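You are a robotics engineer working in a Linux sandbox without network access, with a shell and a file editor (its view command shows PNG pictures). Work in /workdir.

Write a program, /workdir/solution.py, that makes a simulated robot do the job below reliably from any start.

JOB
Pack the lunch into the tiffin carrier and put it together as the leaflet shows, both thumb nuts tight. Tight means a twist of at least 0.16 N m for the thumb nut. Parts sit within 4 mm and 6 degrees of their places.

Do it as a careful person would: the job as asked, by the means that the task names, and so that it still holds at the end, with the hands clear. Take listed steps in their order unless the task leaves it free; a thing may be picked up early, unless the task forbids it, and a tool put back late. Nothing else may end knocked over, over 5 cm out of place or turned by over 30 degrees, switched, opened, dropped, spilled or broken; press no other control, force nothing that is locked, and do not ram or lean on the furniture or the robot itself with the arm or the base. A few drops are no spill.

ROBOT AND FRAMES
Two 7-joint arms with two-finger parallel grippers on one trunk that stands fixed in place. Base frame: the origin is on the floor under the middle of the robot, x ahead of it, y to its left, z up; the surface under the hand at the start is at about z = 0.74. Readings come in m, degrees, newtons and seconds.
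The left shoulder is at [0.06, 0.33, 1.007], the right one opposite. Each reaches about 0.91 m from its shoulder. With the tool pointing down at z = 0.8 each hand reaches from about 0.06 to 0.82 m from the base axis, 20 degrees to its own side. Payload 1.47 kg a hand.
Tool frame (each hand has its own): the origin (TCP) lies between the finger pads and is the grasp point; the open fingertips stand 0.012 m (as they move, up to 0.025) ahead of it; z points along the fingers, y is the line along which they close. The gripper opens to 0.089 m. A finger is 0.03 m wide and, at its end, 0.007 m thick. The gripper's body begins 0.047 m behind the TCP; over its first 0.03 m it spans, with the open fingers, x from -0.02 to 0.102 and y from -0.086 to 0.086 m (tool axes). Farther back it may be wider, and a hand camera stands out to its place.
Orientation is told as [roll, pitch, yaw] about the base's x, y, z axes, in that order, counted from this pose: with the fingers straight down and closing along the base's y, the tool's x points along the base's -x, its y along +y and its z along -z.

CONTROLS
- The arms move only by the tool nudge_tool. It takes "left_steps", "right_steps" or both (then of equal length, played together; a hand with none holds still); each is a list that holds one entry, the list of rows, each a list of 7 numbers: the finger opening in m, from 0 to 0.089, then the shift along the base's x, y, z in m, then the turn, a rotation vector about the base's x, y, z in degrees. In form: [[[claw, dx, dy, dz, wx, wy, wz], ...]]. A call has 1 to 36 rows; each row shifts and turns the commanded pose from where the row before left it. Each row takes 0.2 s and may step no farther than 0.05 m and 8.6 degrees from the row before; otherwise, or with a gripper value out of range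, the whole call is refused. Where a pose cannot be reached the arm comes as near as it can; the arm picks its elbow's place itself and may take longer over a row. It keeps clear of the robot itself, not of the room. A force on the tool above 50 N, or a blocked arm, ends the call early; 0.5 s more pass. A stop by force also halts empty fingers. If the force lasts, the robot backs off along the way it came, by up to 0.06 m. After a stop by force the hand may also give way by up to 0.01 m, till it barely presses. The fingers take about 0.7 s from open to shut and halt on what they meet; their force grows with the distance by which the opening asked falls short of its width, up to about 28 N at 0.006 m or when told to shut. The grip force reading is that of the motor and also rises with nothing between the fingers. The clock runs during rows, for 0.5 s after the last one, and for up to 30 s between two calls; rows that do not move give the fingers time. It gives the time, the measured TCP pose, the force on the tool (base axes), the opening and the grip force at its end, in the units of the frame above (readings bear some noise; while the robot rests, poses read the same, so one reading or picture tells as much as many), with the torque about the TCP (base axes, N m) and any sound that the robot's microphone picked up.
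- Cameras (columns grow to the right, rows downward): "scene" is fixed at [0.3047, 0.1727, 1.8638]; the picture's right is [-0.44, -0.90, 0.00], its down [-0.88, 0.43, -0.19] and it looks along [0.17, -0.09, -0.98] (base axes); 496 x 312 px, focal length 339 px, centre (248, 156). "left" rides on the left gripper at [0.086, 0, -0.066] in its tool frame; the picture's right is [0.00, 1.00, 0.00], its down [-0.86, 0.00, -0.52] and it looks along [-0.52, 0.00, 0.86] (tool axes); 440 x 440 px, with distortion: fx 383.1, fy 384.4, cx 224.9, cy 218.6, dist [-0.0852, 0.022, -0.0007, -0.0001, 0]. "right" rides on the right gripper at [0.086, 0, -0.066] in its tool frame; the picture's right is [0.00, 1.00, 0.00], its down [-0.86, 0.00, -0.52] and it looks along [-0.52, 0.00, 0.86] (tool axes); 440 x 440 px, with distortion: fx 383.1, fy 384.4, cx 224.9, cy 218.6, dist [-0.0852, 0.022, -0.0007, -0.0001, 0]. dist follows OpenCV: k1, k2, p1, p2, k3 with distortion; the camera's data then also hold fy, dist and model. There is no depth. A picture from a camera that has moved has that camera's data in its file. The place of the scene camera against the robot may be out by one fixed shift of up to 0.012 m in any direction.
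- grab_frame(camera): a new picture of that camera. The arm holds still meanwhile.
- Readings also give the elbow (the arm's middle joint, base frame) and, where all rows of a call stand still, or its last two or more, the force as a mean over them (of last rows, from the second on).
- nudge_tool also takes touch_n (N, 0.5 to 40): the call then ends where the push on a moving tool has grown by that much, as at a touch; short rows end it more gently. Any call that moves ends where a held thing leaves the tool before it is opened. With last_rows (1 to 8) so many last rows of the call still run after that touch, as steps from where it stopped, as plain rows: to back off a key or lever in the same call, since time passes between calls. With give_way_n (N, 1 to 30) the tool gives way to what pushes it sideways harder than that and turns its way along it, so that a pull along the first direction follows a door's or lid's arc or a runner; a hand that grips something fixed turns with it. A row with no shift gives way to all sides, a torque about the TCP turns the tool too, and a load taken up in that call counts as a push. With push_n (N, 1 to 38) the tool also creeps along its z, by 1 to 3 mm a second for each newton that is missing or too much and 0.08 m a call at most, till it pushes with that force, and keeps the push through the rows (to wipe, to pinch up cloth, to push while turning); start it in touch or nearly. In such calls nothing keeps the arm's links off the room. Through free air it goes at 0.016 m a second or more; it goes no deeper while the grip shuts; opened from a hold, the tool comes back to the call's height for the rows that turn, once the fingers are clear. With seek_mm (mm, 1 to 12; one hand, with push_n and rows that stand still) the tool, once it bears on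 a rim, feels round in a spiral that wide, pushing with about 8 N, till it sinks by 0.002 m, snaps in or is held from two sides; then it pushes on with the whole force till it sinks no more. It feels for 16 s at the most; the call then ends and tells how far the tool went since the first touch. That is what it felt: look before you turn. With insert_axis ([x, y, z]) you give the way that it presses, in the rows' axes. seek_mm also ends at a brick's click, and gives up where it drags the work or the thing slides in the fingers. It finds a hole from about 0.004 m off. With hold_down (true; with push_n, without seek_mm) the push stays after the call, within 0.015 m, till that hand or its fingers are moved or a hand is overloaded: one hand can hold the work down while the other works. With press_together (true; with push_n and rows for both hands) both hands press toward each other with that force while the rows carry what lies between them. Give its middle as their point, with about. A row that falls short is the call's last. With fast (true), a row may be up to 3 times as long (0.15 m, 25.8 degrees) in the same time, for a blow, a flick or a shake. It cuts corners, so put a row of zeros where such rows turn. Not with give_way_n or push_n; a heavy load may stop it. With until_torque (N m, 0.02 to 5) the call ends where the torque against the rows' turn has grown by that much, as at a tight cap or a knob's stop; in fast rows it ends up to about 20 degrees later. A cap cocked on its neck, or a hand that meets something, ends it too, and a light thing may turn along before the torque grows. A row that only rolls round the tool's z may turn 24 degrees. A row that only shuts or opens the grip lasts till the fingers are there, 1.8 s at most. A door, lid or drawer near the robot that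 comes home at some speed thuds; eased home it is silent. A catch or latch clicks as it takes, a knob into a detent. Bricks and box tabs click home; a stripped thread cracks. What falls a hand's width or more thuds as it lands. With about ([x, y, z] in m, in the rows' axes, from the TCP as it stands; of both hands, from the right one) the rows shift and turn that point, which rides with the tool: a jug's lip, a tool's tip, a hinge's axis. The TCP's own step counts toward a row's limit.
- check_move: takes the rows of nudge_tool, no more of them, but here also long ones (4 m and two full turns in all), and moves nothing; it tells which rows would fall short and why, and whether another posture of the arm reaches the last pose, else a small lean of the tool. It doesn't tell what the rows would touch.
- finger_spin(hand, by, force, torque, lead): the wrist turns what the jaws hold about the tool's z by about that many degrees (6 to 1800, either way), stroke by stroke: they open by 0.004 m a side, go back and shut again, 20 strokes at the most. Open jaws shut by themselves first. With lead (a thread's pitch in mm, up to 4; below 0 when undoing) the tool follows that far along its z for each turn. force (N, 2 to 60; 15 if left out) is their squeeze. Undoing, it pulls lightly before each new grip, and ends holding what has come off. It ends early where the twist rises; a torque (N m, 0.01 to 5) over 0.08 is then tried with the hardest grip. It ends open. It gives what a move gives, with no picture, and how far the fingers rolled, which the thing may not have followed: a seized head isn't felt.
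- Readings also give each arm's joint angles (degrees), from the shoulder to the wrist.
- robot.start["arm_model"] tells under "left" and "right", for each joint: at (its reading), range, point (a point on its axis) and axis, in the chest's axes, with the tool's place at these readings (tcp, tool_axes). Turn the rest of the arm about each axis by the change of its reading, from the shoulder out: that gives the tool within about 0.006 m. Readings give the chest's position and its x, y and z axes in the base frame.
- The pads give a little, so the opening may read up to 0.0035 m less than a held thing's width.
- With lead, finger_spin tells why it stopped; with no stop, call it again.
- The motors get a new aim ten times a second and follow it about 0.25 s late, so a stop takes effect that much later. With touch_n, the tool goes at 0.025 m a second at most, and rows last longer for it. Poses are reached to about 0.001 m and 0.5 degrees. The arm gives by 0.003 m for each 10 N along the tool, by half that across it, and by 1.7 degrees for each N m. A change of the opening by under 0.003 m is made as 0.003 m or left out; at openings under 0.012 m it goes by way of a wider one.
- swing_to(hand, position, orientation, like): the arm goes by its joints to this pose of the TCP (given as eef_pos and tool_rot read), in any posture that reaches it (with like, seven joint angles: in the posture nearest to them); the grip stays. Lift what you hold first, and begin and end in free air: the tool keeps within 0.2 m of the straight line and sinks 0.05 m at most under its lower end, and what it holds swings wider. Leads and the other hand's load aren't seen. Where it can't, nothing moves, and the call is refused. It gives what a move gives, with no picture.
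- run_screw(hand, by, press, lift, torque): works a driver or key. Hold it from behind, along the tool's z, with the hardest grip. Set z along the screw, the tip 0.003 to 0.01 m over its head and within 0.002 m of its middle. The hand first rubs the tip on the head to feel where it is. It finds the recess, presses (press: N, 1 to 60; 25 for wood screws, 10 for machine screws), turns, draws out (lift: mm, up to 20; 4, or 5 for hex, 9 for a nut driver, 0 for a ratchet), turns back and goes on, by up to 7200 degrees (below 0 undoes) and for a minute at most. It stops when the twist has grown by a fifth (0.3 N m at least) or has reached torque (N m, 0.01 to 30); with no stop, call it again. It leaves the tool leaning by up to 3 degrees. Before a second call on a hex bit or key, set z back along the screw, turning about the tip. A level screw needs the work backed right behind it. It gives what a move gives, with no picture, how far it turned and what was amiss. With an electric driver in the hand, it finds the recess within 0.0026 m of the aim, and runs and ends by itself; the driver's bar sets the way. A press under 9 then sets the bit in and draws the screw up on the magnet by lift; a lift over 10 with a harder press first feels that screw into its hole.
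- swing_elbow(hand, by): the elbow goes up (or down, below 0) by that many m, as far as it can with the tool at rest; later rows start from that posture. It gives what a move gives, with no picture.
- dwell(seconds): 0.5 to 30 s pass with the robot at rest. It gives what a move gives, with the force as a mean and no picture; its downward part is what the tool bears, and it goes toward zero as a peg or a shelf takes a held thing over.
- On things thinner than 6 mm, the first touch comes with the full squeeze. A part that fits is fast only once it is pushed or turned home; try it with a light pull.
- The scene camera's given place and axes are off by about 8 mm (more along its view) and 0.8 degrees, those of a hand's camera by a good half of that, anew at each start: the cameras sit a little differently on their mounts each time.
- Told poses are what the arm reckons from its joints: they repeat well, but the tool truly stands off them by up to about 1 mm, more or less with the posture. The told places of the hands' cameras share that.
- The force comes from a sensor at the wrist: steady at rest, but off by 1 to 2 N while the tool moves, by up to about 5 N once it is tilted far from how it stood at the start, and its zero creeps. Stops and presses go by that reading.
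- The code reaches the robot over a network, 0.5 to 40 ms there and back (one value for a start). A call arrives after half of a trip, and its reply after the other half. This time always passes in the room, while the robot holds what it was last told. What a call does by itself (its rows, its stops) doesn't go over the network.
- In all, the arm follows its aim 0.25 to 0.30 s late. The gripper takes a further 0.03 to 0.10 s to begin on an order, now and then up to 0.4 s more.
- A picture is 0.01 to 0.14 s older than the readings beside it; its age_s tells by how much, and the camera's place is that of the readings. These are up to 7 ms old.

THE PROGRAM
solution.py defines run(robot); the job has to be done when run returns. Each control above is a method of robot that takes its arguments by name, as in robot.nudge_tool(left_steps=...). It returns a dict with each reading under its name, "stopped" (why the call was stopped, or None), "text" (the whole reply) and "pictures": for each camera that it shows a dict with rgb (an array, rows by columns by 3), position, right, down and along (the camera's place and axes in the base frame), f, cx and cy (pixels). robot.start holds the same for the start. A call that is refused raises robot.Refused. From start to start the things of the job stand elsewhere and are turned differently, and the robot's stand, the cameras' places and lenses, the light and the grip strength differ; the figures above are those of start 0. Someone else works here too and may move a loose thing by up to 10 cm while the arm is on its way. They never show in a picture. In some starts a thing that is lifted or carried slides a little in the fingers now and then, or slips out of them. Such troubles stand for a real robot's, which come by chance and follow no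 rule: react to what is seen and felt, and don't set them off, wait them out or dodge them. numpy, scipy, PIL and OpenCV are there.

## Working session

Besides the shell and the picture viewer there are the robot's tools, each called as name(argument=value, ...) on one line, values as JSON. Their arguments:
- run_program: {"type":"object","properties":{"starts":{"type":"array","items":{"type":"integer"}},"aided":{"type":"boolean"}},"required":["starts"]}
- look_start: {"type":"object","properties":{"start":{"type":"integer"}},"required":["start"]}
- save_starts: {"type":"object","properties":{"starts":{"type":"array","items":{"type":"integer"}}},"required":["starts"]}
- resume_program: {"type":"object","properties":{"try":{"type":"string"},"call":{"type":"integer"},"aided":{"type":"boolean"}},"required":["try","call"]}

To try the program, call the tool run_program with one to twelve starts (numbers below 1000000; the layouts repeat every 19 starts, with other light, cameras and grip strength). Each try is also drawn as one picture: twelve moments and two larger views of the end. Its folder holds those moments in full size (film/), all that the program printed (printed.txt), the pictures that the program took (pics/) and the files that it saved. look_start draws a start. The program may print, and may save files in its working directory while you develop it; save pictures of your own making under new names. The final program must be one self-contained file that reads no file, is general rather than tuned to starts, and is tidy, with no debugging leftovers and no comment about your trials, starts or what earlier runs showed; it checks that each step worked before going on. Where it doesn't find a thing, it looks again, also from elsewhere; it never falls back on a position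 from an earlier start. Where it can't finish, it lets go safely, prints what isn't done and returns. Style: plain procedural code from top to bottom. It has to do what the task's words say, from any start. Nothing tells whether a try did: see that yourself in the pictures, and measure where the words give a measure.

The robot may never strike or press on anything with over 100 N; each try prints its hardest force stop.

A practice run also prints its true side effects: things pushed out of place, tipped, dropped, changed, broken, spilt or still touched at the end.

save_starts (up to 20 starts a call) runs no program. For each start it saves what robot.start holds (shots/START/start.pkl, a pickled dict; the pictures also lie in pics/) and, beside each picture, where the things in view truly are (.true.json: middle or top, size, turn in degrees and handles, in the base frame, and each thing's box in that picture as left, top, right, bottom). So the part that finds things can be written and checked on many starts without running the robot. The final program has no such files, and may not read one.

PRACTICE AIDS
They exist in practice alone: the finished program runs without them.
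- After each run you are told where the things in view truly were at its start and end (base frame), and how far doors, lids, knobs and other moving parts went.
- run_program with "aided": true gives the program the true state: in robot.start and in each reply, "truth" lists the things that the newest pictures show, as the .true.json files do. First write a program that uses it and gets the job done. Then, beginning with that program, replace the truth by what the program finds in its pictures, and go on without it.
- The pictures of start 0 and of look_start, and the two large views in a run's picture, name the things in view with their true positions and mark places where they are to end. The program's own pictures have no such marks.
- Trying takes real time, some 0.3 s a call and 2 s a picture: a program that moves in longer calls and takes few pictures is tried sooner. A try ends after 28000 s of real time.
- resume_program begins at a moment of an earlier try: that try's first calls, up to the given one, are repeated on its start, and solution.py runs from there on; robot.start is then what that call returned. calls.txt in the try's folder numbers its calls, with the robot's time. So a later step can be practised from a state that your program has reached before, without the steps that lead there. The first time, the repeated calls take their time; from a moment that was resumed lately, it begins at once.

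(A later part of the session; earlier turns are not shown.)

```bash
cd /workdir && cat src/a_base.py src/b_camera.py
```

```text
"""Packs the lunch into the tiffin carrier and assembles it in the order of the leaflet.

Poses are 4x4 matrices in the base frame. A part's own frame has its origin in the middle of its
underside, z up and x along the line of the rods (for food: along the direction that the jaws do not close in).
"""
import itertools

import cv2
import numpy as np
from scipy.optimize import minimize
from scipy.signal import fftconvolve
from scipy.spatial import ConvexHull
from scipy.spatial.transform import Rotation

HANDS = ("left", "right")
SIDE = {"left": 1, "right": -1}
ACROSS = {"left": 0.17, "right": 0.28}  # how far a hand may cross to the side of the other one, which is parked there
SHOULDER = {hand: np.array([0.06, 0.33 * SIDE[hand], 1.007]) for hand in HANDS}
TABLE = 0.74
BOARD_THICKNESS = 0.01
TRAVEL_HEIGHT = 1.0
IDLE_OPENING = 0.089
CAMERA = np.array([0.086, 0.0, -0.066])
SIGHT = np.array([-0.42, 0.0, 0.907])
ROD_OFFSET = 0.077
ROD_TOP = 0.1965
UP = np.array([0.0, 0.0, 1.0])
SEATS = {  # the parts in the leaflet's order, with the height of each one's underside over that of the frame
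    "green tier": 0.005, "parcel 1": 0.012, "parcel 2": 0.012, "yellow tier": 0.053, "red pot": 0.06, "blue pot": 0.06,
    "pink tier": 0.101, "noodles": 0.108, "lid": 0.147, "handle": 0.143, "nut 1": 0.183, "nut 2": 0.183}

STATE = {"opening": {}, "mount": {hand: np.zeros(8) for hand in HANDS}, "gains": {hand: np.ones(3) for hand in HANDS},
         "packed": {}, "brought": {}, "surveys": 0, "boards": [], "wall": -0.475, "fixtures": np.zeros((0, 3))}
PLACES = {}


class Setback(Exception):
    """A step did not work; the caller may try it again."""


# ---------------------------------------------------------------- geometry

def shift(x=0.0, y=0.0, z=0.0):
    pose = np.eye(4)
    pose[:3, 3] = x, y, z
    return pose


def turn(x=0.0, y=0.0, z=0.0):
    """Pose turned by a rotation vector in degrees."""
    pose = np.eye(4)
    pose[:3, :3] = cv2.Rodrigues(np.radians([x, y, z]))[0]
    return pose


def varied(pose, change):
    return pose @ shift(*change[:3]) @ turn(*change[3:])


def tool(point, heading, lean=0.0):
    """Tool pose with the camera on the side `heading`; `lean` points the fingers to that side."""
    return shift(*point) @ turn(z=heading) @ turn(x=180) @ turn(y=lean)


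def apply(pose, points):
    return points @ pose[:3, :3].T + pose[:3, 3]


def inverse(pose):
    return np.linalg.inv(pose)


def heading_of(vector):
    return np.degrees(np.arctan2(vector[1], vector[0]))


def tilt_of(pose):
    return np.degrees(np.arccos(np.clip(pose[2, 2], -1, 1)))


def fallen(pose):
    return tilt_of(pose) > 45


def rotation_between(start, end):
    return Rotation.from_matrix(end[:3, :3] @ start[:3, :3].T).as_rotvec(degrees=True)


def length(vector):
    return np.linalg.norm(vector, axis=-1)


def ring(radius, z, count=24, x=0.0):
    angle = np.arange(count) * 2 * np.pi / count
    return np.c_[x + radius * np.cos(angle), radius * np.sin(angle), np.full(count, z)]


def corners(box):
    return np.array(list(itertools.product(*np.reshape(box, (3, 2)))))


def rectangle(size, z=0.0):
    return np.array([(x * size[0] / 2, y * size[1] / 2, z) for x, y in ((1, 1), (1, -1), (-1, -1), (-1, 1))])


# ---------------------------------------------------------------- shapes

def stacked(*layers):
    return np.vstack(layers)


def both_ends(points):
    return np.vstack([points + (ROD_OFFSET, 0, 0), points - (ROD_OFFSET, 0, 0)])


SHAPES = {
    "frame": stacked(ring(0.061, 0.0, 48), both_ends(ring(0.01, 0.005, 8)),
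                     *[both_ends(ring(0.003, z, 4)) for z in np.linspace(0.01, ROD_TOP, 24)]),
    "tier": stacked(*[ring(0.062, z, 64) for z in (0.0, 0.018, 0.035, 0.052)], both_ends(ring(0.009, 0.041, 8))),
    "parcel": stacked(*[corners([-0.019, 0.019, -0.026, 0.026, 0, 0.028]) * (a, b, 1) for a in (0, 1) for b in (0, 0.5, 1)]),
    "pot": stacked(ring(0.02, 0.0), ring(0.021, 0.023), ring(0.021, 0.031)),
    "noodles": stacked(*[ring(0.0265, z) * (1.66, 1, 1) for z in (0.0, 0.015, 0.03)]),
    "lid": stacked(ring(0.057, 0.0), ring(0.0622, 0.009, 48), ring(0.04, 0.014), ring(0.0104, 0.029, 8)),
    "handle": stacked(*[both_ends(ring(0.009, z, 8)) for z in (0.0, 0.02, 0.04)],
                      *[corners([x, x, -0.007, 0.007, 0.036, 0.076 if abs(x) < 0.04 else 0.04]) for x in 0.0094 * np.arange(-7, 8)]),
    "nut": stacked(ring(0.008, 0.0, 16), ring(0.012, 0.0045), ring(0.012, 0.014)),
}
DIVIDER = np.linspace((0, -0.058, 0.025), (0, 0.058, 0.025), 30)


def kind_of(name):
    return next(word for word in name.split() if word in SHAPES)


def sort_of(name):
    return name.rstrip(" 12")


def middle(name, pose):
    return apply(pose, SHAPES[kind_of(name)][:, 2].max() / 2 * UP)


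def cloud_of(name):
    return apply(PLACES[name], SHAPES[kind_of(name)])


def top_part():
    """The uppermost round part of the carrier as it stands."""
    return ["frame", *[name for name in STATE["packed"] if kind_of(name) in ("tier", "lid")]][-1]


def fingertip(opening):
    """How far the fingertips stand ahead of the TCP."""
    return 0.025 - 0.013 * (opening / 0.089) ** 3.1


def finger_boxes(opening):
    tip, inner = fingertip(opening), opening / 2
    layers = [(0.015, 0.007, tip - 0.010, tip), (0.015, 0.014, tip - 0.036, tip - 0.010),
              (0.015, 0.03, tip - 0.06, tip - 0.036), (0.01, 0.05, -0.1, tip - 0.06)]
    return [[-x, x, *sorted((side * inner, side * (inner + y))), back, front] for x, y, back, front in layers for side in (1, -1)]


def gripper_boxes(opening):
    """Boxes (x from, x to, y from, y to, z from, z to) round fingers, body, camera, its strut and the wrist."""
    return np.array(finger_boxes(opening) + [
        [-0.025, 0.025, -0.052, 0.052, -0.08, -0.045], [-0.056, 0.038, -0.052, 0.052, -0.15, -0.078],
        [0.073, 0.109, -0.013, 0.013, -0.095, -0.059], [0.037, 0.085, -0.006, 0.006, -0.125, -0.085],
        [-0.04, 0.04, -0.04, 0.04, -0.18, -0.15], [-0.05, 0.05, -0.05, 0.05, -0.3, -0.18]])


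# ---------------------------------------------------------------- room to move in

def table_height(points, margin=0.0):
    """Height of the table or board at each point, with the boards grown by a margin."""
    height = np.full(len(points), TABLE)
    for pose, size in STATE["boards"]:
        local = apply(inverse(pose), points)[:, :2]
        height[(np.abs(local) < size / 2 + margin).all(axis=1)] = TABLE + BOARD_THICKNESS
    return height


def ground_height(points, margin=0.0):
    """Height of what bears a thing at each point: the table, a board or the carrier's top."""
    height = table_height(points, margin)
    if STATE["packed"]:
        top = PLACES[top_part()]
        height[length(points[:, :2] - top[:2, 3]) < 0.062] = top[2, 3] + (0.013 if top_part() == "lid" else 0.007)
    return height


def obstacles(*ignored):
    divider = [apply(PLACES[top_part()], DIVIDER)] if top_part() in ("green tier", "yellow tier") else []
    return np.vstack([cloud_of(name) for name in PLACES if name not in ignored] + divider + [STATE["fixtures"]])


def in_carrier(name):
    return bool(STATE["packed"]) and length((middle(name, PLACES[name]) - PLACES["frame"][:3, 3])[:2]) < 0.06


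def clearance(pose, opening, cloud):
    """Distance from the gripper to the nearest point of a cloud, 0.03 at the most."""
    local = apply(inverse(pose), cloud)
    local = local[(np.abs(local[:, :2]) < 0.14).all(axis=1) & (local[:, 2] < 0.055)][:, None]
    boxes = gripper_boxes(opening)
    return length(np.maximum(np.maximum(boxes[:, ::2] - local, local - boxes[:, 1::2]), 0)).min(initial=0.03)


def posture(hand, pose):
    """Joint angles with the arm in an upright plane, and the distance from shoulder to wrist."""
    upper, fore = 0.2977, 0.3512
    z = pose[:3, 2]
    flange = pose[:3, 3] - 0.247 * z - SHOULDER[hand]
    azimuth = np.arctan2(flange[1], flange[0])
    outward = np.array([np.cos(azimuth), np.sin(azimuth), 0])
    across = np.cross([-outward[1], outward[0], 0], z)
    across = -across / length(across)
    wrist = flange - 0.076 * across
    span = length(wrist)
    bend = np.arccos(np.clip((span ** 2 - upper ** 2 - fore ** 2) / (2 * upper * fore), -1, 1))
    shoulder = np.arctan2(wrist @ outward, wrist[2]) - np.arctan2(fore * np.sin(bend), upper + fore * np.cos(bend)) - np.radians(10.16)
    elbow = bend + np.radians(22.93)
    pitch = np.arctan2(z @ outward, z[2]) % (2 * np.pi) - shoulder - elbow
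    roll = np.arctan2(np.cross(across, pose[:3, 0]) @ z, across @ pose[:3, 0])
    return np.degrees([-SIDE[hand] * azimuth, shoulder, 0, elbow, 0, pitch, -SIDE[hand] * roll]), span


def elbow_clear(hand, joints):
    """True if the elbow, which stands out behind the shoulder, keeps off the wall."""
    out = -0.295 * np.sin(np.radians(joints[1])) * np.sin(np.radians(joints[0]))
    return out < (min(0.15, -0.455 - STATE["wall"]) if hand == "right" else 0.15)


def reachable(hand, pose):
    """True if the arm gets there neither stretched nor folded, clear of the other arm and with its elbow off the wall."""
    if (SIDE[hand] * apply(pose, np.array([(0, 0, 0), (0.05, 0, -0.07), (0, 0, -0.25)]))[:, 1]).min() < -ACROSS[hand]:
        return False
    joints, span = posture(hand, pose)
    return 0.25 < span < 0.638 and joints[1] > -55 and elbow_clear(hand, joints) and joints[3] < 172 and abs(joints[6]) < 160


# ---------------------------------------------------------------- moving

def command(name, **arguments):
    robot = STATE["robot"]
    try:
        STATE["reading"] = getattr(robot, name)(**arguments)
    except robot.Refused as refusal:
        raise Setback(f"{name} was refused: {refusal}")
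    stopped = STATE["reading"]["stopped"]
    if STATE.get("hold") and "left the tool" in str(stopped):
        raise Setback(f"the {STATE.pop('hold')['name']} slipped out of the fingers")
    return stopped


def tool_pose(hand):
    reading = STATE["reading"]
    pose = shift(*reading[hand + "_eef_pos"])
    pose[:3, :3] = Rotation.from_euler("xyz", reading[hand + "_tool_rot"], degrees=True).as_matrix()
    return pose @ turn(y=180)


def gap(hand):
    return STATE["reading"][hand + "_finger_gap"]


def play(hand, steps, **options):
    """Runs steps (shift and turn) with the hand's present opening; tells why they stopped, if they did."""
    rows = [[float(value) for value in (STATE["opening"][hand], *step)] for step in steps]
    for first in range(0, len(rows), 36):
        stopped = command("nudge_tool", **{hand + "_steps": [rows[first:first + 36]]}, **options)
        if stopped:
            return stopped
    return None


def set_opening(hand, opening):
    STATE["opening"][hand] = opening
    play(hand, [np.zeros(6)] * 2)


def move(hand, goal, step=0.035, **options):
    """Straight move that ends at rest."""
    now = tool_pose(hand)
    change = np.r_[goal[:3, 3] - now[:3, 3], rotation_between(now, goal)]
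    count = int(max(1, np.ceil(length(change[:3]) / step), np.ceil(length(change[3:]) / 7)))
    return play(hand, [change / count] * count + [np.zeros(6)], **options)


def settle(hand, goal):
    """Moves to a pose as exactly as the arm can."""
    for _ in range(4):
        if move(hand, goal, step=0.02):
            raise Setback(f"the {hand} hand met something")
        play(hand, [np.zeros(6)])
        if length(tool_pose(hand)[:3, 3] - goal[:3, 3]) < 0.0004 and length(rotation_between(tool_pose(hand), goal)) < 0.25:
            return


def swing_straight(hand, goal):
    angles = Rotation.from_matrix((goal @ turn(y=180))[:3, :3]).as_euler("xyz", degrees=True)
    stopped = command("swing_to", hand=hand, position=goal[:3, 3].tolist(), orientation=angles.tolist(),
                      like=posture(hand, goal)[0].tolist())
    if length(tool_pose(hand)[:3, 3] - goal[:3, 3]) > 0.01:
        raise Setback(f"the {hand} arm did not arrive: {stopped}")


def swing(hand, goal):
    """Goes to a pose by the joints; stretches out on the way where the elbow would else graze the wall."""
    way = np.linspace(STATE["reading"][hand + "_joint angles"], posture(hand, goal)[0], 9)
    if not all(elbow_clear(hand, joints) for joints in way[1:-1]):
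        outer, inner = sorted((tool_pose(hand), goal), key=lambda pose: -SIDE[hand] * pose[1, 3])
        x, y = (inner - outer)[:2, 3]
        halfway = above(hand, shift(max(x, 0.0) + 0.12, y / 2) @ outer, inner[2, 3])
        if reachable(hand, halfway):
            swing_straight(hand, halfway)
    swing_straight(hand, goal)


def above(hand, pose, height):
    """The pose raised to a height, and moved toward the shoulder or away from it if the arm needs that."""
    raised = shift(z=max(0.0, height - pose[2, 3])) @ pose
    outward = (raised[:3, 3] - SHOULDER[hand]) * (1, 1, 0)
    options = (shift(*(way * outward / length(outward))) @ raised for way in sorted(np.arange(-30, 31) * 0.005, key=abs))
    return next((option for option in options if reachable(hand, option)), raised)


def rise(hand, height=TRAVEL_HEIGHT):
    for level in (tool_pose(hand)[2, 3] + 0.04, tool_pose(hand)[2, 3] + 0.12, height):
        if tool_pose(hand)[2, 3] < height - 0.005:
            move(hand, above(hand, tool_pose(hand), min(level, height)))


def park_pose(hand):
    return tool((0.36, 0.5, 1.08), 30) if hand == "left" else tool((0.33, max(STATE["wall"] + 0.125, -0.43), 1.12), 0)


def park(hand):
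    if length(tool_pose(hand)[:3, 3] - park_pose(hand)[:3, 3]) > 0.015:
        rise(hand)
        swing(hand, park_pose(hand))


def other(hand):
    return HANDS[hand == "left"]


def travel(hand, goal, height=TRAVEL_HEIGHT):
    """Goes up, across over everything on the table, and down to the goal."""
    park(other(hand))
    rise(hand, height)
    swing(hand, above(hand, goal, height))
    if goal[2, 3] < height and move(hand, goal):
        raise Setback(f"the {hand} hand met something on its way down")


def view_poses(hand, target, count, distances=(), leans=(0, 15, 30, 45), first=0):
    """Reachable tool poses that show the target unhidden from well spread directions."""
    cloud = obstacles()
    screens = cloud[length(cloud - target) > 0.03] - target
    options = []
    for heading, lean in itertools.product(range(first, first + 360, 20), leans):
        pose = tool((0, 0, 0), heading, lean)
        ray, eye = pose[:3, :3] @ SIGHT, pose[:3, :3] @ CAMERA
        lowest = max(0.16, (TRAVEL_HEIGHT + 0.001 + eye[2] - target[2]) / -ray[2])
        hidden = ((screens @ ray < 0) & (length(np.cross(screens, ray)) < 0.012)).sum() > 2
        for distance in distances or (lowest,):
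            pose = tool(target - ray * distance - eye, heading, lean)
            inside = SIDE[hand] * (pose[1, 3] - 0.25 * pose[1, 2]) < max(SIDE[hand] * target[1] + 0.03, 0.33)
            if inside and reachable(hand, pose) and clearance(pose, IDLE_OPENING, cloud) > 0.025:
                joints = posture(hand, pose)[0]
                effort = lean / 200 + abs(joints[6]) / 900 + hidden
                options.append((pose, np.r_[ray, 0.2 * pose[:3, 0], 4 * distance * bool(distances)], effort, joints[6]))
    if len(options) < count:
        raise Setback(f"the {hand} camera cannot be brought to see {target.round(2)}")
    pairs = itertools.combinations(options, 2)
    chosen = list(max(pairs, key=lambda pair: min(0.7, length(pair[0][1] - pair[1][1])) - pair[0][2] - pair[1][2]))
    while len(chosen) < count:
        options = [option for option in options if all(option is not c for c in chosen)]
        chosen.append(max(options, key=lambda option: min(length(option[1] - c[1]) for c in chosen) - option[2]))
    chosen.sort(key=lambda option: option[3] * (1 if STATE["reading"][hand + "_joint angles"][6] < 0 else -1))
    return [option[0] for option in chosen]


# ---------------------------------------------------------------- pictures

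def camera_pose(view):
    """The told camera pose, put right by the measured mount (shift, turn) and the lean of the real tool."""
    mount = STATE["mount"][view["hand"]]
    pivot = shift(*view["tool"][:3, 3]) @ turn(z=heading_of(view["tool"][:3, 3] - SHOULDER[view["hand"]]))
    return pivot @ turn(*mount[6:]) @ inverse(pivot) @ varied(view["told"], mount[:6])


def project(view, points):
    local = apply(inverse(view["camera"]), points)
    flat = local[:, :2] / np.maximum(local[:, 2:], 1e-3)
    square = np.minimum((flat ** 2).sum(axis=1, keepdims=True), 2.0)
    k1, k2, p1, p2, k3 = view["distortion"]
    bent = flat * (1 + square * (k1 + square * (k2 + square * k3)) + 2 * flat @ [[p2], [p1]]) + square * (p2, p1)
    return bent * view["focal"] + view["centre"]


def point_seen(view, pixel, z):
    """The point at height z that a pixel shows."""
    matrix = np.array([[view["focal"][0], 0, view["centre"][0]], [0, view["focal"][1], view["centre"][1]], [0, 0, 1]])
    flat = cv2.undistortPoints(np.reshape(pixel, (1, 1, 2)).astype(float), matrix, view["distortion"]).ravel()
    camera = view["camera"]
    ray = camera[:3, :3] @ (*flat, 1)
    return camera[:3, 3] + ray * (z - camera[2, 3]) / min(ray[2], -1e-3)


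def sample(image, pixels):
    pixels = pixels.astype(np.float32)
    return cv2.remap(image, pixels[..., 0], pixels[..., 1], cv2.INTER_LINEAR)


def outline_mask(view, points):
    mask = np.zeros(view["rgb"].shape[:2], np.uint8)
    return cv2.fillConvexPoly(mask, cv2.convexHull(np.clip(project(view, points), -3000, 3000).round().astype(np.int32)), 1)


def aimed(view):
    """Sets a view's camera pose and the mask of what the fingers leave free."""
    view["camera"] = camera_pose(view)
    fingers = sum(outline_mask(view, apply(view["tool"], corners(box))) for box in finger_boxes(view["opening"])[:6])
    view["free"] = cv2.erode((fingers == 0).astype(np.uint8), np.ones((7, 7)), borderValue=0)
    return view


def make_view(hand, shot, pose, opening):
    told = shift(*shot["position"])
    told[:3, :3] = Rotation.from_matrix(np.transpose([shot["right"], shot["down"], shot["along"]])).as_matrix()
    view = {"hand": hand, "told": told, "tool": pose, "opening": opening, "rgb": shot["rgb"], "distortion": np.array(shot["dist"], float),
            "focal": np.array([shot["f"], shot["fy"]]), "centre": np.array([shot["cx"], shot["cy"]]),
            "image": cv2.GaussianBlur(shot["rgb"].astype(np.float32), (0, 0), 0.7)}
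    return aimed(view)


def take_picture(hand):
    play(hand, [np.zeros(6)])
    return make_view(hand, STATE["robot"].grab_frame(camera=hand)["pictures"][hand], tool_pose(hand), gap(hand))
```

```bash
cd /workdir && cat src/c_edges.py
```

```text
# ---------------------------------------------------------------- fitting parts to edges

def edge_rows(points, tangents, face_a, face_b, tube=0.0, dark=False):
    """Edge samples: point, tangent, normals of the two faces that meet there, radius of a round bar, darkness."""
    sides = [(points, sign * tangents, face_a, face_b) for sign in ((1, -1) if tube else (1,))]
    return np.vstack([np.column_stack([np.broadcast_to(column, points.shape) for column in side]
                                      + [np.full((len(points), 2), (tube, dark))]) for side in sides])


def circle_edge(radius, z, count, x=0.0, faces=(1, 0), keep=lambda radial: slice(None), **bar):
    """`faces`: the flat face looks up (1), down (-1) or is absent (0); the round face looks out (1) or in (-1)."""
    radial = ring(1.0, 0.0, count)
    radial = radial[keep(radial)]
    return edge_rows(radial * radius + (x, 0, z), np.cross(UP, radial), faces[0] * UP, faces[1] * radial, **bar)


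def line_edge(start, end, count, tube=0.0):
    """A straight edge, or with `tube` both sides of a round bar."""
    tangent = np.subtract(end, start) / length(np.subtract(end, start))
    return edge_rows(np.linspace(start, end, count), tangent, 0 * UP, 0 * UP, tube)


def cylinder_edges(radius, bottom, top, count):
    return stacked(circle_edge(radius, top, count, faces=(1, 1)), circle_edge(radius, bottom, count, faces=(-1, 1)),
                   line_edge((0, 0, bottom + 0.001), (0, 0, top - 0.001), 5, radius))


def eyelets(z, hole, face=1):
    return [edge for side in (1, -1) for edge in (
        circle_edge(hole, z, 16, side * ROD_OFFSET, (face, 0)),
        circle_edge(0.009, z, 28, side * ROD_OFFSET, (face, 0), keep=lambda radial: side * radial[:, 0] > -0.5))]


def rod_edges(bottom):
    count = int((ROD_TOP - bottom) / 0.005) + 4
    return stacked(*[edge for x in (ROD_OFFSET, -ROD_OFFSET) for edge in (
        line_edge((x, 0, bottom), (x, 0, ROD_TOP - 0.001), count, 0.003), circle_edge(0.003, ROD_TOP, 12, x))])


def strand_edges(radius, z, slope):
    """One turn of the noodles' oval nest, where its surface slopes by some degrees."""
    radial = ring(1.0, 0.0, int(2400 * radius) + 8)
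    tangents = np.cross(UP, radial) * (1.66, 1, 1)
    tangents /= length(tangents)[:, None]
    face = np.cos(np.radians(slope)) * UP + np.sin(np.radians(slope)) * np.cross(tangents, UP)
    return edge_rows(radial * (1.66 * radius, radius, 0) + z * UP, tangents, face, face)


RIM = circle_edge(0.061, 0.0506, 72, tube=0.002, dark=True)
BAR = line_edge((-0.031, 0, 0.0683), (0.031, 0, 0.0683), 20, 0.0077)
EDGES = {
    "frame": stacked(circle_edge(0.061, 0.005, 72, keep=lambda radial: np.abs(radial[:, 1]) > 0.17), rod_edges(0.02)),
    "tier": stacked(RIM, *eyelets(0.0423, 0.00425)),
    "lid": circle_edge(0.0622, 0.0089, 96),
    "handle": stacked(BAR, *eyelets(0.0398, 0.0038)),
    "nut": stacked(cylinder_edges(0.0122, 0.0045, 0.0139, 40), circle_edge(0.0034, 0.0139, 16),
                   circle_edge(0.008, 0.0004, 24, faces=(-1, 0)), circle_edge(0.0042, 0.0004, 16, faces=(-1, 0))),
    "pot": stacked(cylinder_edges(0.0207, 0.0226, 0.031, 48), circle_edge(0.019, 0.0, 32, faces=(-1, 0)),
                   line_edge((0, 0, 0.002), (0, 0, 0.02), 12, 0.0195)),
    "parcel": stacked(*[ring(radius, z, 12) + corner for radius, z in ((0.0009, 0.0), (0.0055, 0.01), (0.0055, 0.0235), (0.0021, 0.0297))
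                        for corner in rectangle((0.0248, 0.0384))]),
    "noodles": stacked(*[strand_edges(radius, 0.03, 0) for radius in np.linspace(0.004, 0.021, 9)], strand_edges(0.023, 0.027, 45),
                       strand_edges(0.0245, 0.023, 70), strand_edges(0.0255, 0.018, 85), strand_edges(0.026, 0.012, 90)),
}
FALLEN_EDGES = {  # what shows of a part that has fallen over, where that is something else
    "tier": stacked(EDGES["tier"], *eyelets(0.036, 0.0044, -1), circle_edge(0.0625, 0.052, 48, faces=(0, 1)),
                    circle_edge(0.0625, 0.0042, 120, faces=(-1, 1)), circle_edge(0.0562, 0.0, 36, faces=(-1, 0)),
                    line_edge((0, 0, 0.006), (0, 0, 0.05), 12, 0.0625)),
    "handle": stacked(BAR, *[line_edge((-0.066, 0.006, z), (0.066, 0.006, z), 28) for z in (0.0362, 0.04)],
                      *[line_edge((x, 0.0053, 0.043), (x, 0.0053, 0.07), 8) for x in (-0.0374, -0.0344, 0.0344, 0.0374)],
                      *[cylinder_edges(0.009, 0.0007, 0.0407, 16) + np.eye(14)[0] * x for x in (ROD_OFFSET, -ROD_OFFSET)]),
}
HELD_EDGES = {  # what the camera sees of a part that is in its own hand
    "lid": EDGES["lid"], "nut": EDGES["nut"],
    "tier": stacked(circle_edge(0.0606, 0.052, 144, tube=0.0018, dark=True), circle_edge(0.0623, 0.0047, 96, faces=(0, 1)), *eyelets(0.0429, 0.0046)),
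    "handle": stacked(*eyelets(0.0398, 0.0041)[:2], *[line_edge((0.04, y, 0.04), (0.066, y, 0.04), 12) for y in (0.0062, -0.0062)],
                      line_edge((0, 0, 0.0683), (0.028, 0, 0.0683), 12, 0.0078), line_edge((0.0327, -0.004, 0.0735), (0.0327, 0.004, 0.0735), 12),
                      line_edge((0.0373, -0.005, 0.04), (0.0373, 0.005, 0.04), 8)),
}
ROD_END = stacked(line_edge((0, 0, 0.185), (0, 0, 0.1955), 12, 0.003), circle_edge(0.003, 0.1957, 24, faces=(0, -1)), circle_edge(0.0022, ROD_TOP, 12))
SLEEVE = stacked(circle_edge(0.009, 0.183, 36), circle_edge(0.0039, 0.183, 24, faces=(0, 1)), line_edge((0, 0, 0.165), (0, 0, 0.18), 8, 0.009))


def carrier_edges(parts, lowest):
    """Edges of the rods, as far as they stand free over a height, and of some packed parts, with the nuts that are on."""
    bare = max([lowest] + [SEATS[name] + 0.044 for name in STATE["packed"] if kind_of(name) in ("tier", "handle")])
    edges = stacked(rod_edges(bare), *[EDGES[kind_of(part)] + np.eye(14)[2] * SEATS[part] for part in parts if part in STATE["packed"]])
    for seat in [seat[:3, 3] for name, seat in STATE["packed"].items() if kind_of(name) == "nut"]:
        edges = stacked(edges[length(edges[:, :2] - seat[:2]) > 0.012], EDGES["nut"] + np.r_[seat, np.zeros(11)])
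    return edges


def edges_of(name, pose):
    """The edges of a part; for the frame, those of its rods together with the parts that lie uppermost on it."""
    if name == "frame" and STATE["packed"]:
        return carrier_edges((top_part(), "handle"), 0.02)
    return (FALLEN_EDGES if fallen(pose) and kind_of(name) in FALLEN_EDGES else EDGES)[kind_of(name)]


def outline_edges(view, pose, solid):
    """Edge samples spread evenly round the outline of a convex solid."""
    order = cv2.convexHull(project(view, apply(pose, solid)).astype(np.float32), clockwise=True, returnPoints=False).ravel()
    loop = solid[np.r_[order, order[0]]]
    run = np.r_[0, np.cumsum(length(np.diff(loop, axis=0)))]
    points = np.transpose([np.interp(np.arange(48) / 48 * run[-1], run, axis) for axis in loop.T])
    tangents = np.roll(points, -1, axis=0) - np.roll(points, 1, axis=0)
    return edge_rows(points, tangents / length(tangents)[:, None], 0 * UP, 0 * UP, dark=True)


def visible_edges(view, pose, edges):
    """Points in the part's frame where the picture should show an edge, their pixels, directions across, darkness."""
    if edges.shape[1] == 3:
        edges = outline_edges(view, pose, edges)
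    toward = apply(inverse(pose), view["camera"][:3, 3]) - edges[:, :3]
    toward /= length(toward)[:, None]
    sideways = np.cross(edges[:, 3:6], toward)
    points = edges[:, :3] + edges[:, 12:13] * sideways / length(sideways)[:, None]
    pixels = project(view, apply(pose, points))
    along = project(view, apply(pose, points + 1e-4 * edges[:, 3:6])) - pixels
    across = along[:, ::-1] * (-1, 1) / length(along)[:, None]
    faces = edges[:, 6:12].reshape(-1, 2, 3)
    facing = ((faces * toward[:, None]).sum(axis=2).max(axis=1) > 0.03) | ~faces.any(axis=(1, 2))
    seen = facing & ((length(sideways) > 0.75) | (edges[:, 12] < 0.01)) & (sample(view["free"], pixels[None])[0] > 0)
    return points[seen], pixels[seen], across[seen], edges[seen, 13:] > 0


def contrast(inner, outer, dark):
    """Size of a colour step; for a dark bar only a step up to a brighter outside counts."""
    return length(outer - inner) * ~(dark & ((outer - inner).sum(axis=2) < 0))


def edge_profiles(view, pixels, across, dark, span):
    """Contrast at half-pixel steps across each expected edge."""
    steps = np.arange(-span - 1.5, span + 1.6, 0.5)
    line = pixels[:, None] + across[:, None] * steps[:, None]
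    along = (across[:, ::-1] * (1, -1))[:, None]
    colours = sum(sample(view["image"], line + offset * along) for offset in (-1, 0, 1)) / 3
    return steps[2:-2], contrast(colours[:, :-4], colours[:, 4:], dark)


def nearest_edges(view, pose, edges, span):
    """For each expected edge the best one within `span` pixels: part points, found pixels, directions, offsets."""
    points, pixels, across, dark = visible_edges(view, pose, edges)
    if not len(points):
        return points, pixels, across, np.zeros(0)
    steps, strength = edge_profiles(view, pixels, across, dark, span)
    peak = (strength[:, 1:-1] >= strength[:, :-2]) & (strength[:, 1:-1] > strength[:, 2:]) & (strength[:, 1:-1] > 12)
    score = peak * np.sqrt(strength[:, 1:-1]) * np.exp(-(steps[1:-1] / span) ** 2)
    best, row = score.argmax(axis=1) + 1, np.arange(len(points))
    before, top, after = strength[row, best - 1], strength[row, best], strength[row, best + 1]
    offset = steps[best] + 0.25 * (before - after) / np.minimum(before - 2 * top + after, -1e-6)
    offset[~peak.any(axis=1)] = np.nan
    return points, pixels + across * offset[:, None], across, offset


def edge_misses(view, pose, found):
    points, pixels, across, _ = found
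    return np.nan_to_num(((project(view, apply(pose, points)) - pixels) * across).sum(axis=1))


def edge_score(views, pose, edges, tolerance=0.8):
    """Share of the expected edges that the pictures show within `tolerance` pixels."""
    offsets = np.concatenate([nearest_edges(view, pose, edges, 3)[3] for view in views])
    return (np.abs(offsets) < tolerance).sum() / max(len(offsets), 20)


def edge_support(view, pose, edges, shifts=np.zeros((1, 2))):
    """Summed colour change across the expected edges, for each of some shifts in the picture."""
    _, pixels, across, dark = visible_edges(view, pose, edges)
    if not len(pixels):
        return np.zeros(len(shifts))
    spots, step = pixels[:, None] + shifts, 1.5 * across[:, None]
    return np.sqrt(contrast(sample(view["image"], spots - step), sample(view["image"], spots + step), dark)).sum(axis=0)


def shifts_within(reach):
    return np.mgrid[-reach:reach + 1:2, -reach:reach + 1:2].reshape(2, -1).T


def matched_edges(view, pose, edges, span):
    """Like `nearest_edges`; over a wide span the edges are looked for all together."""
    if span < 10:
        return nearest_edges(view, pose, edges, span)
    points, pixels, across, _ = visible_edges(view, pose, edges)
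    shifts = shifts_within(span)
    return points, pixels + shifts[edge_support(view, pose, edges, shifts).argmax()], across, None


def solve(misses, change, scale):
    """Least squares that discounts misses beyond `scale` pixels; `change` counts in expected spreads."""
    for _ in range(4):
        miss = misses(change)
        slopes = np.transpose([(misses(change + 1e-3 * axis) - miss) / 1e-3 for axis in np.eye(len(change))])
        step = np.zeros(len(change))
        for _ in range(4):
            weighted = slopes.T / (1 + ((miss + slopes @ step) / scale) ** 2) / scale ** 2
            step = -np.linalg.solve(weighted @ slopes + np.eye(len(change)), weighted @ miss + change)
        change = change + step
        if np.abs(slopes @ step).max(initial=0) < 1:
            break
    return change


def fit_edges(views, start, edges, spread, spans, axes=np.eye(4)):
    """Pose that lays the edges on the pictures; `spread` is the doubt about `start` (m and degrees) in `axes` of the part."""
    def posed(trial):
        return varied(start @ axes, trial * spread) @ inverse(axes)
    change = np.zeros(6)
    for span in spans:
        found = [matched_edges(view, posed(change), edges, span) for view in views]
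        change = solve(lambda trial: np.concatenate([edge_misses(view, posed(trial), edge) for view, edge in zip(views, found)]),
                       change, min(span / 4, 3))
    return posed(change)


def line_directions(view):
    """Per pixel a vector: its size tells how clear a fine line is there, its angle is twice that of the line's normal."""
    grey = np.log(view["rgb"].astype(np.float32).mean(axis=2) + 10)
    fine = cv2.GaussianBlur(grey, (0, 0), 0.6) - cv2.GaussianBlur(grey, (0, 0), 1.8)
    slope = cv2.Sobel(fine, -1, 1, 0) + 1j * cv2.Sobel(fine, -1, 0, 1)
    doubled = slope ** 2 / (np.abs(slope) ** 2 + 0.04)
    return cv2.GaussianBlur(np.dstack([doubled.real, doubled.imag]).astype(np.float32), (0, 0), 1.5)


def strand_score(views, pose):
    """How well the line directions in some views follow the strands of the noodles; about 1 at the best."""
    agreement = []
    for view in views:
        _, pixels, across, _ = visible_edges(view, pose, EDGES["noodles"])
        if len(pixels):
            agreement += list((sample(view["image"], pixels[None])[0] @ (1, 1j) / (across @ (1, 1j)) ** 2).real)
    return 2.5 * sum(agreement) / max(len(agreement), 150)


def fit_strands(views, start):
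    def posed(trial):
        return start @ shift(*0.004 * trial[:2]) @ turn(z=8 * trial[2])
    options = {"initial_simplex": np.eye(4, 3), "xatol": 0.04, "fatol": 0.002}
    return posed(minimize(lambda trial: -strand_score(views, posed(trial)), np.zeros(3), method="Nelder-Mead", options=options).x)


def fit_part(name, views, start, spread, spans=(12, 8, 6, 4, 3, 2.5)):
    """A part's pose near `start`; `spread` is the doubt about its middle, in the base's axes."""
    if name == "noodles":
        return fit_strands(views, start)
    return fit_edges(views, start, edges_of(name, start), spread, spans, inverse(start) @ shift(*middle(name, start)))


def fit_mount(hand, views, start, edges):
    """Finds how the camera really sits, from views of one round part that lies flat; tells how well they then agree."""
    spread = np.array([0.01, 0.01, 0.0002, 0.02, 0.02, 0] + [0.004] * 3 + [0.4] * 3 + [0.1, 0.1])

    def adopt(trial):
        part, STATE["mount"][hand] = np.split(trial * spread, [6])
        for view in views:
            view["camera"] = camera_pose(view)
        return varied(start, part)

    def misses(trial):
        pose = adopt(trial)
        return np.concatenate([edge_misses(view, pose, edge) for view, edge in zip(views, found)])
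    change = np.zeros(len(spread))
    for span in (36, 14, 8, 6, 4, 3, 2, 2):
        found = [matched_edges(view, adopt(change), edges, span) for view in views]
        change = solve(misses, change, min(span / 4, 3))
    return min(edge_score([view], adopt(change), edges, 1.5) for view in views)
```

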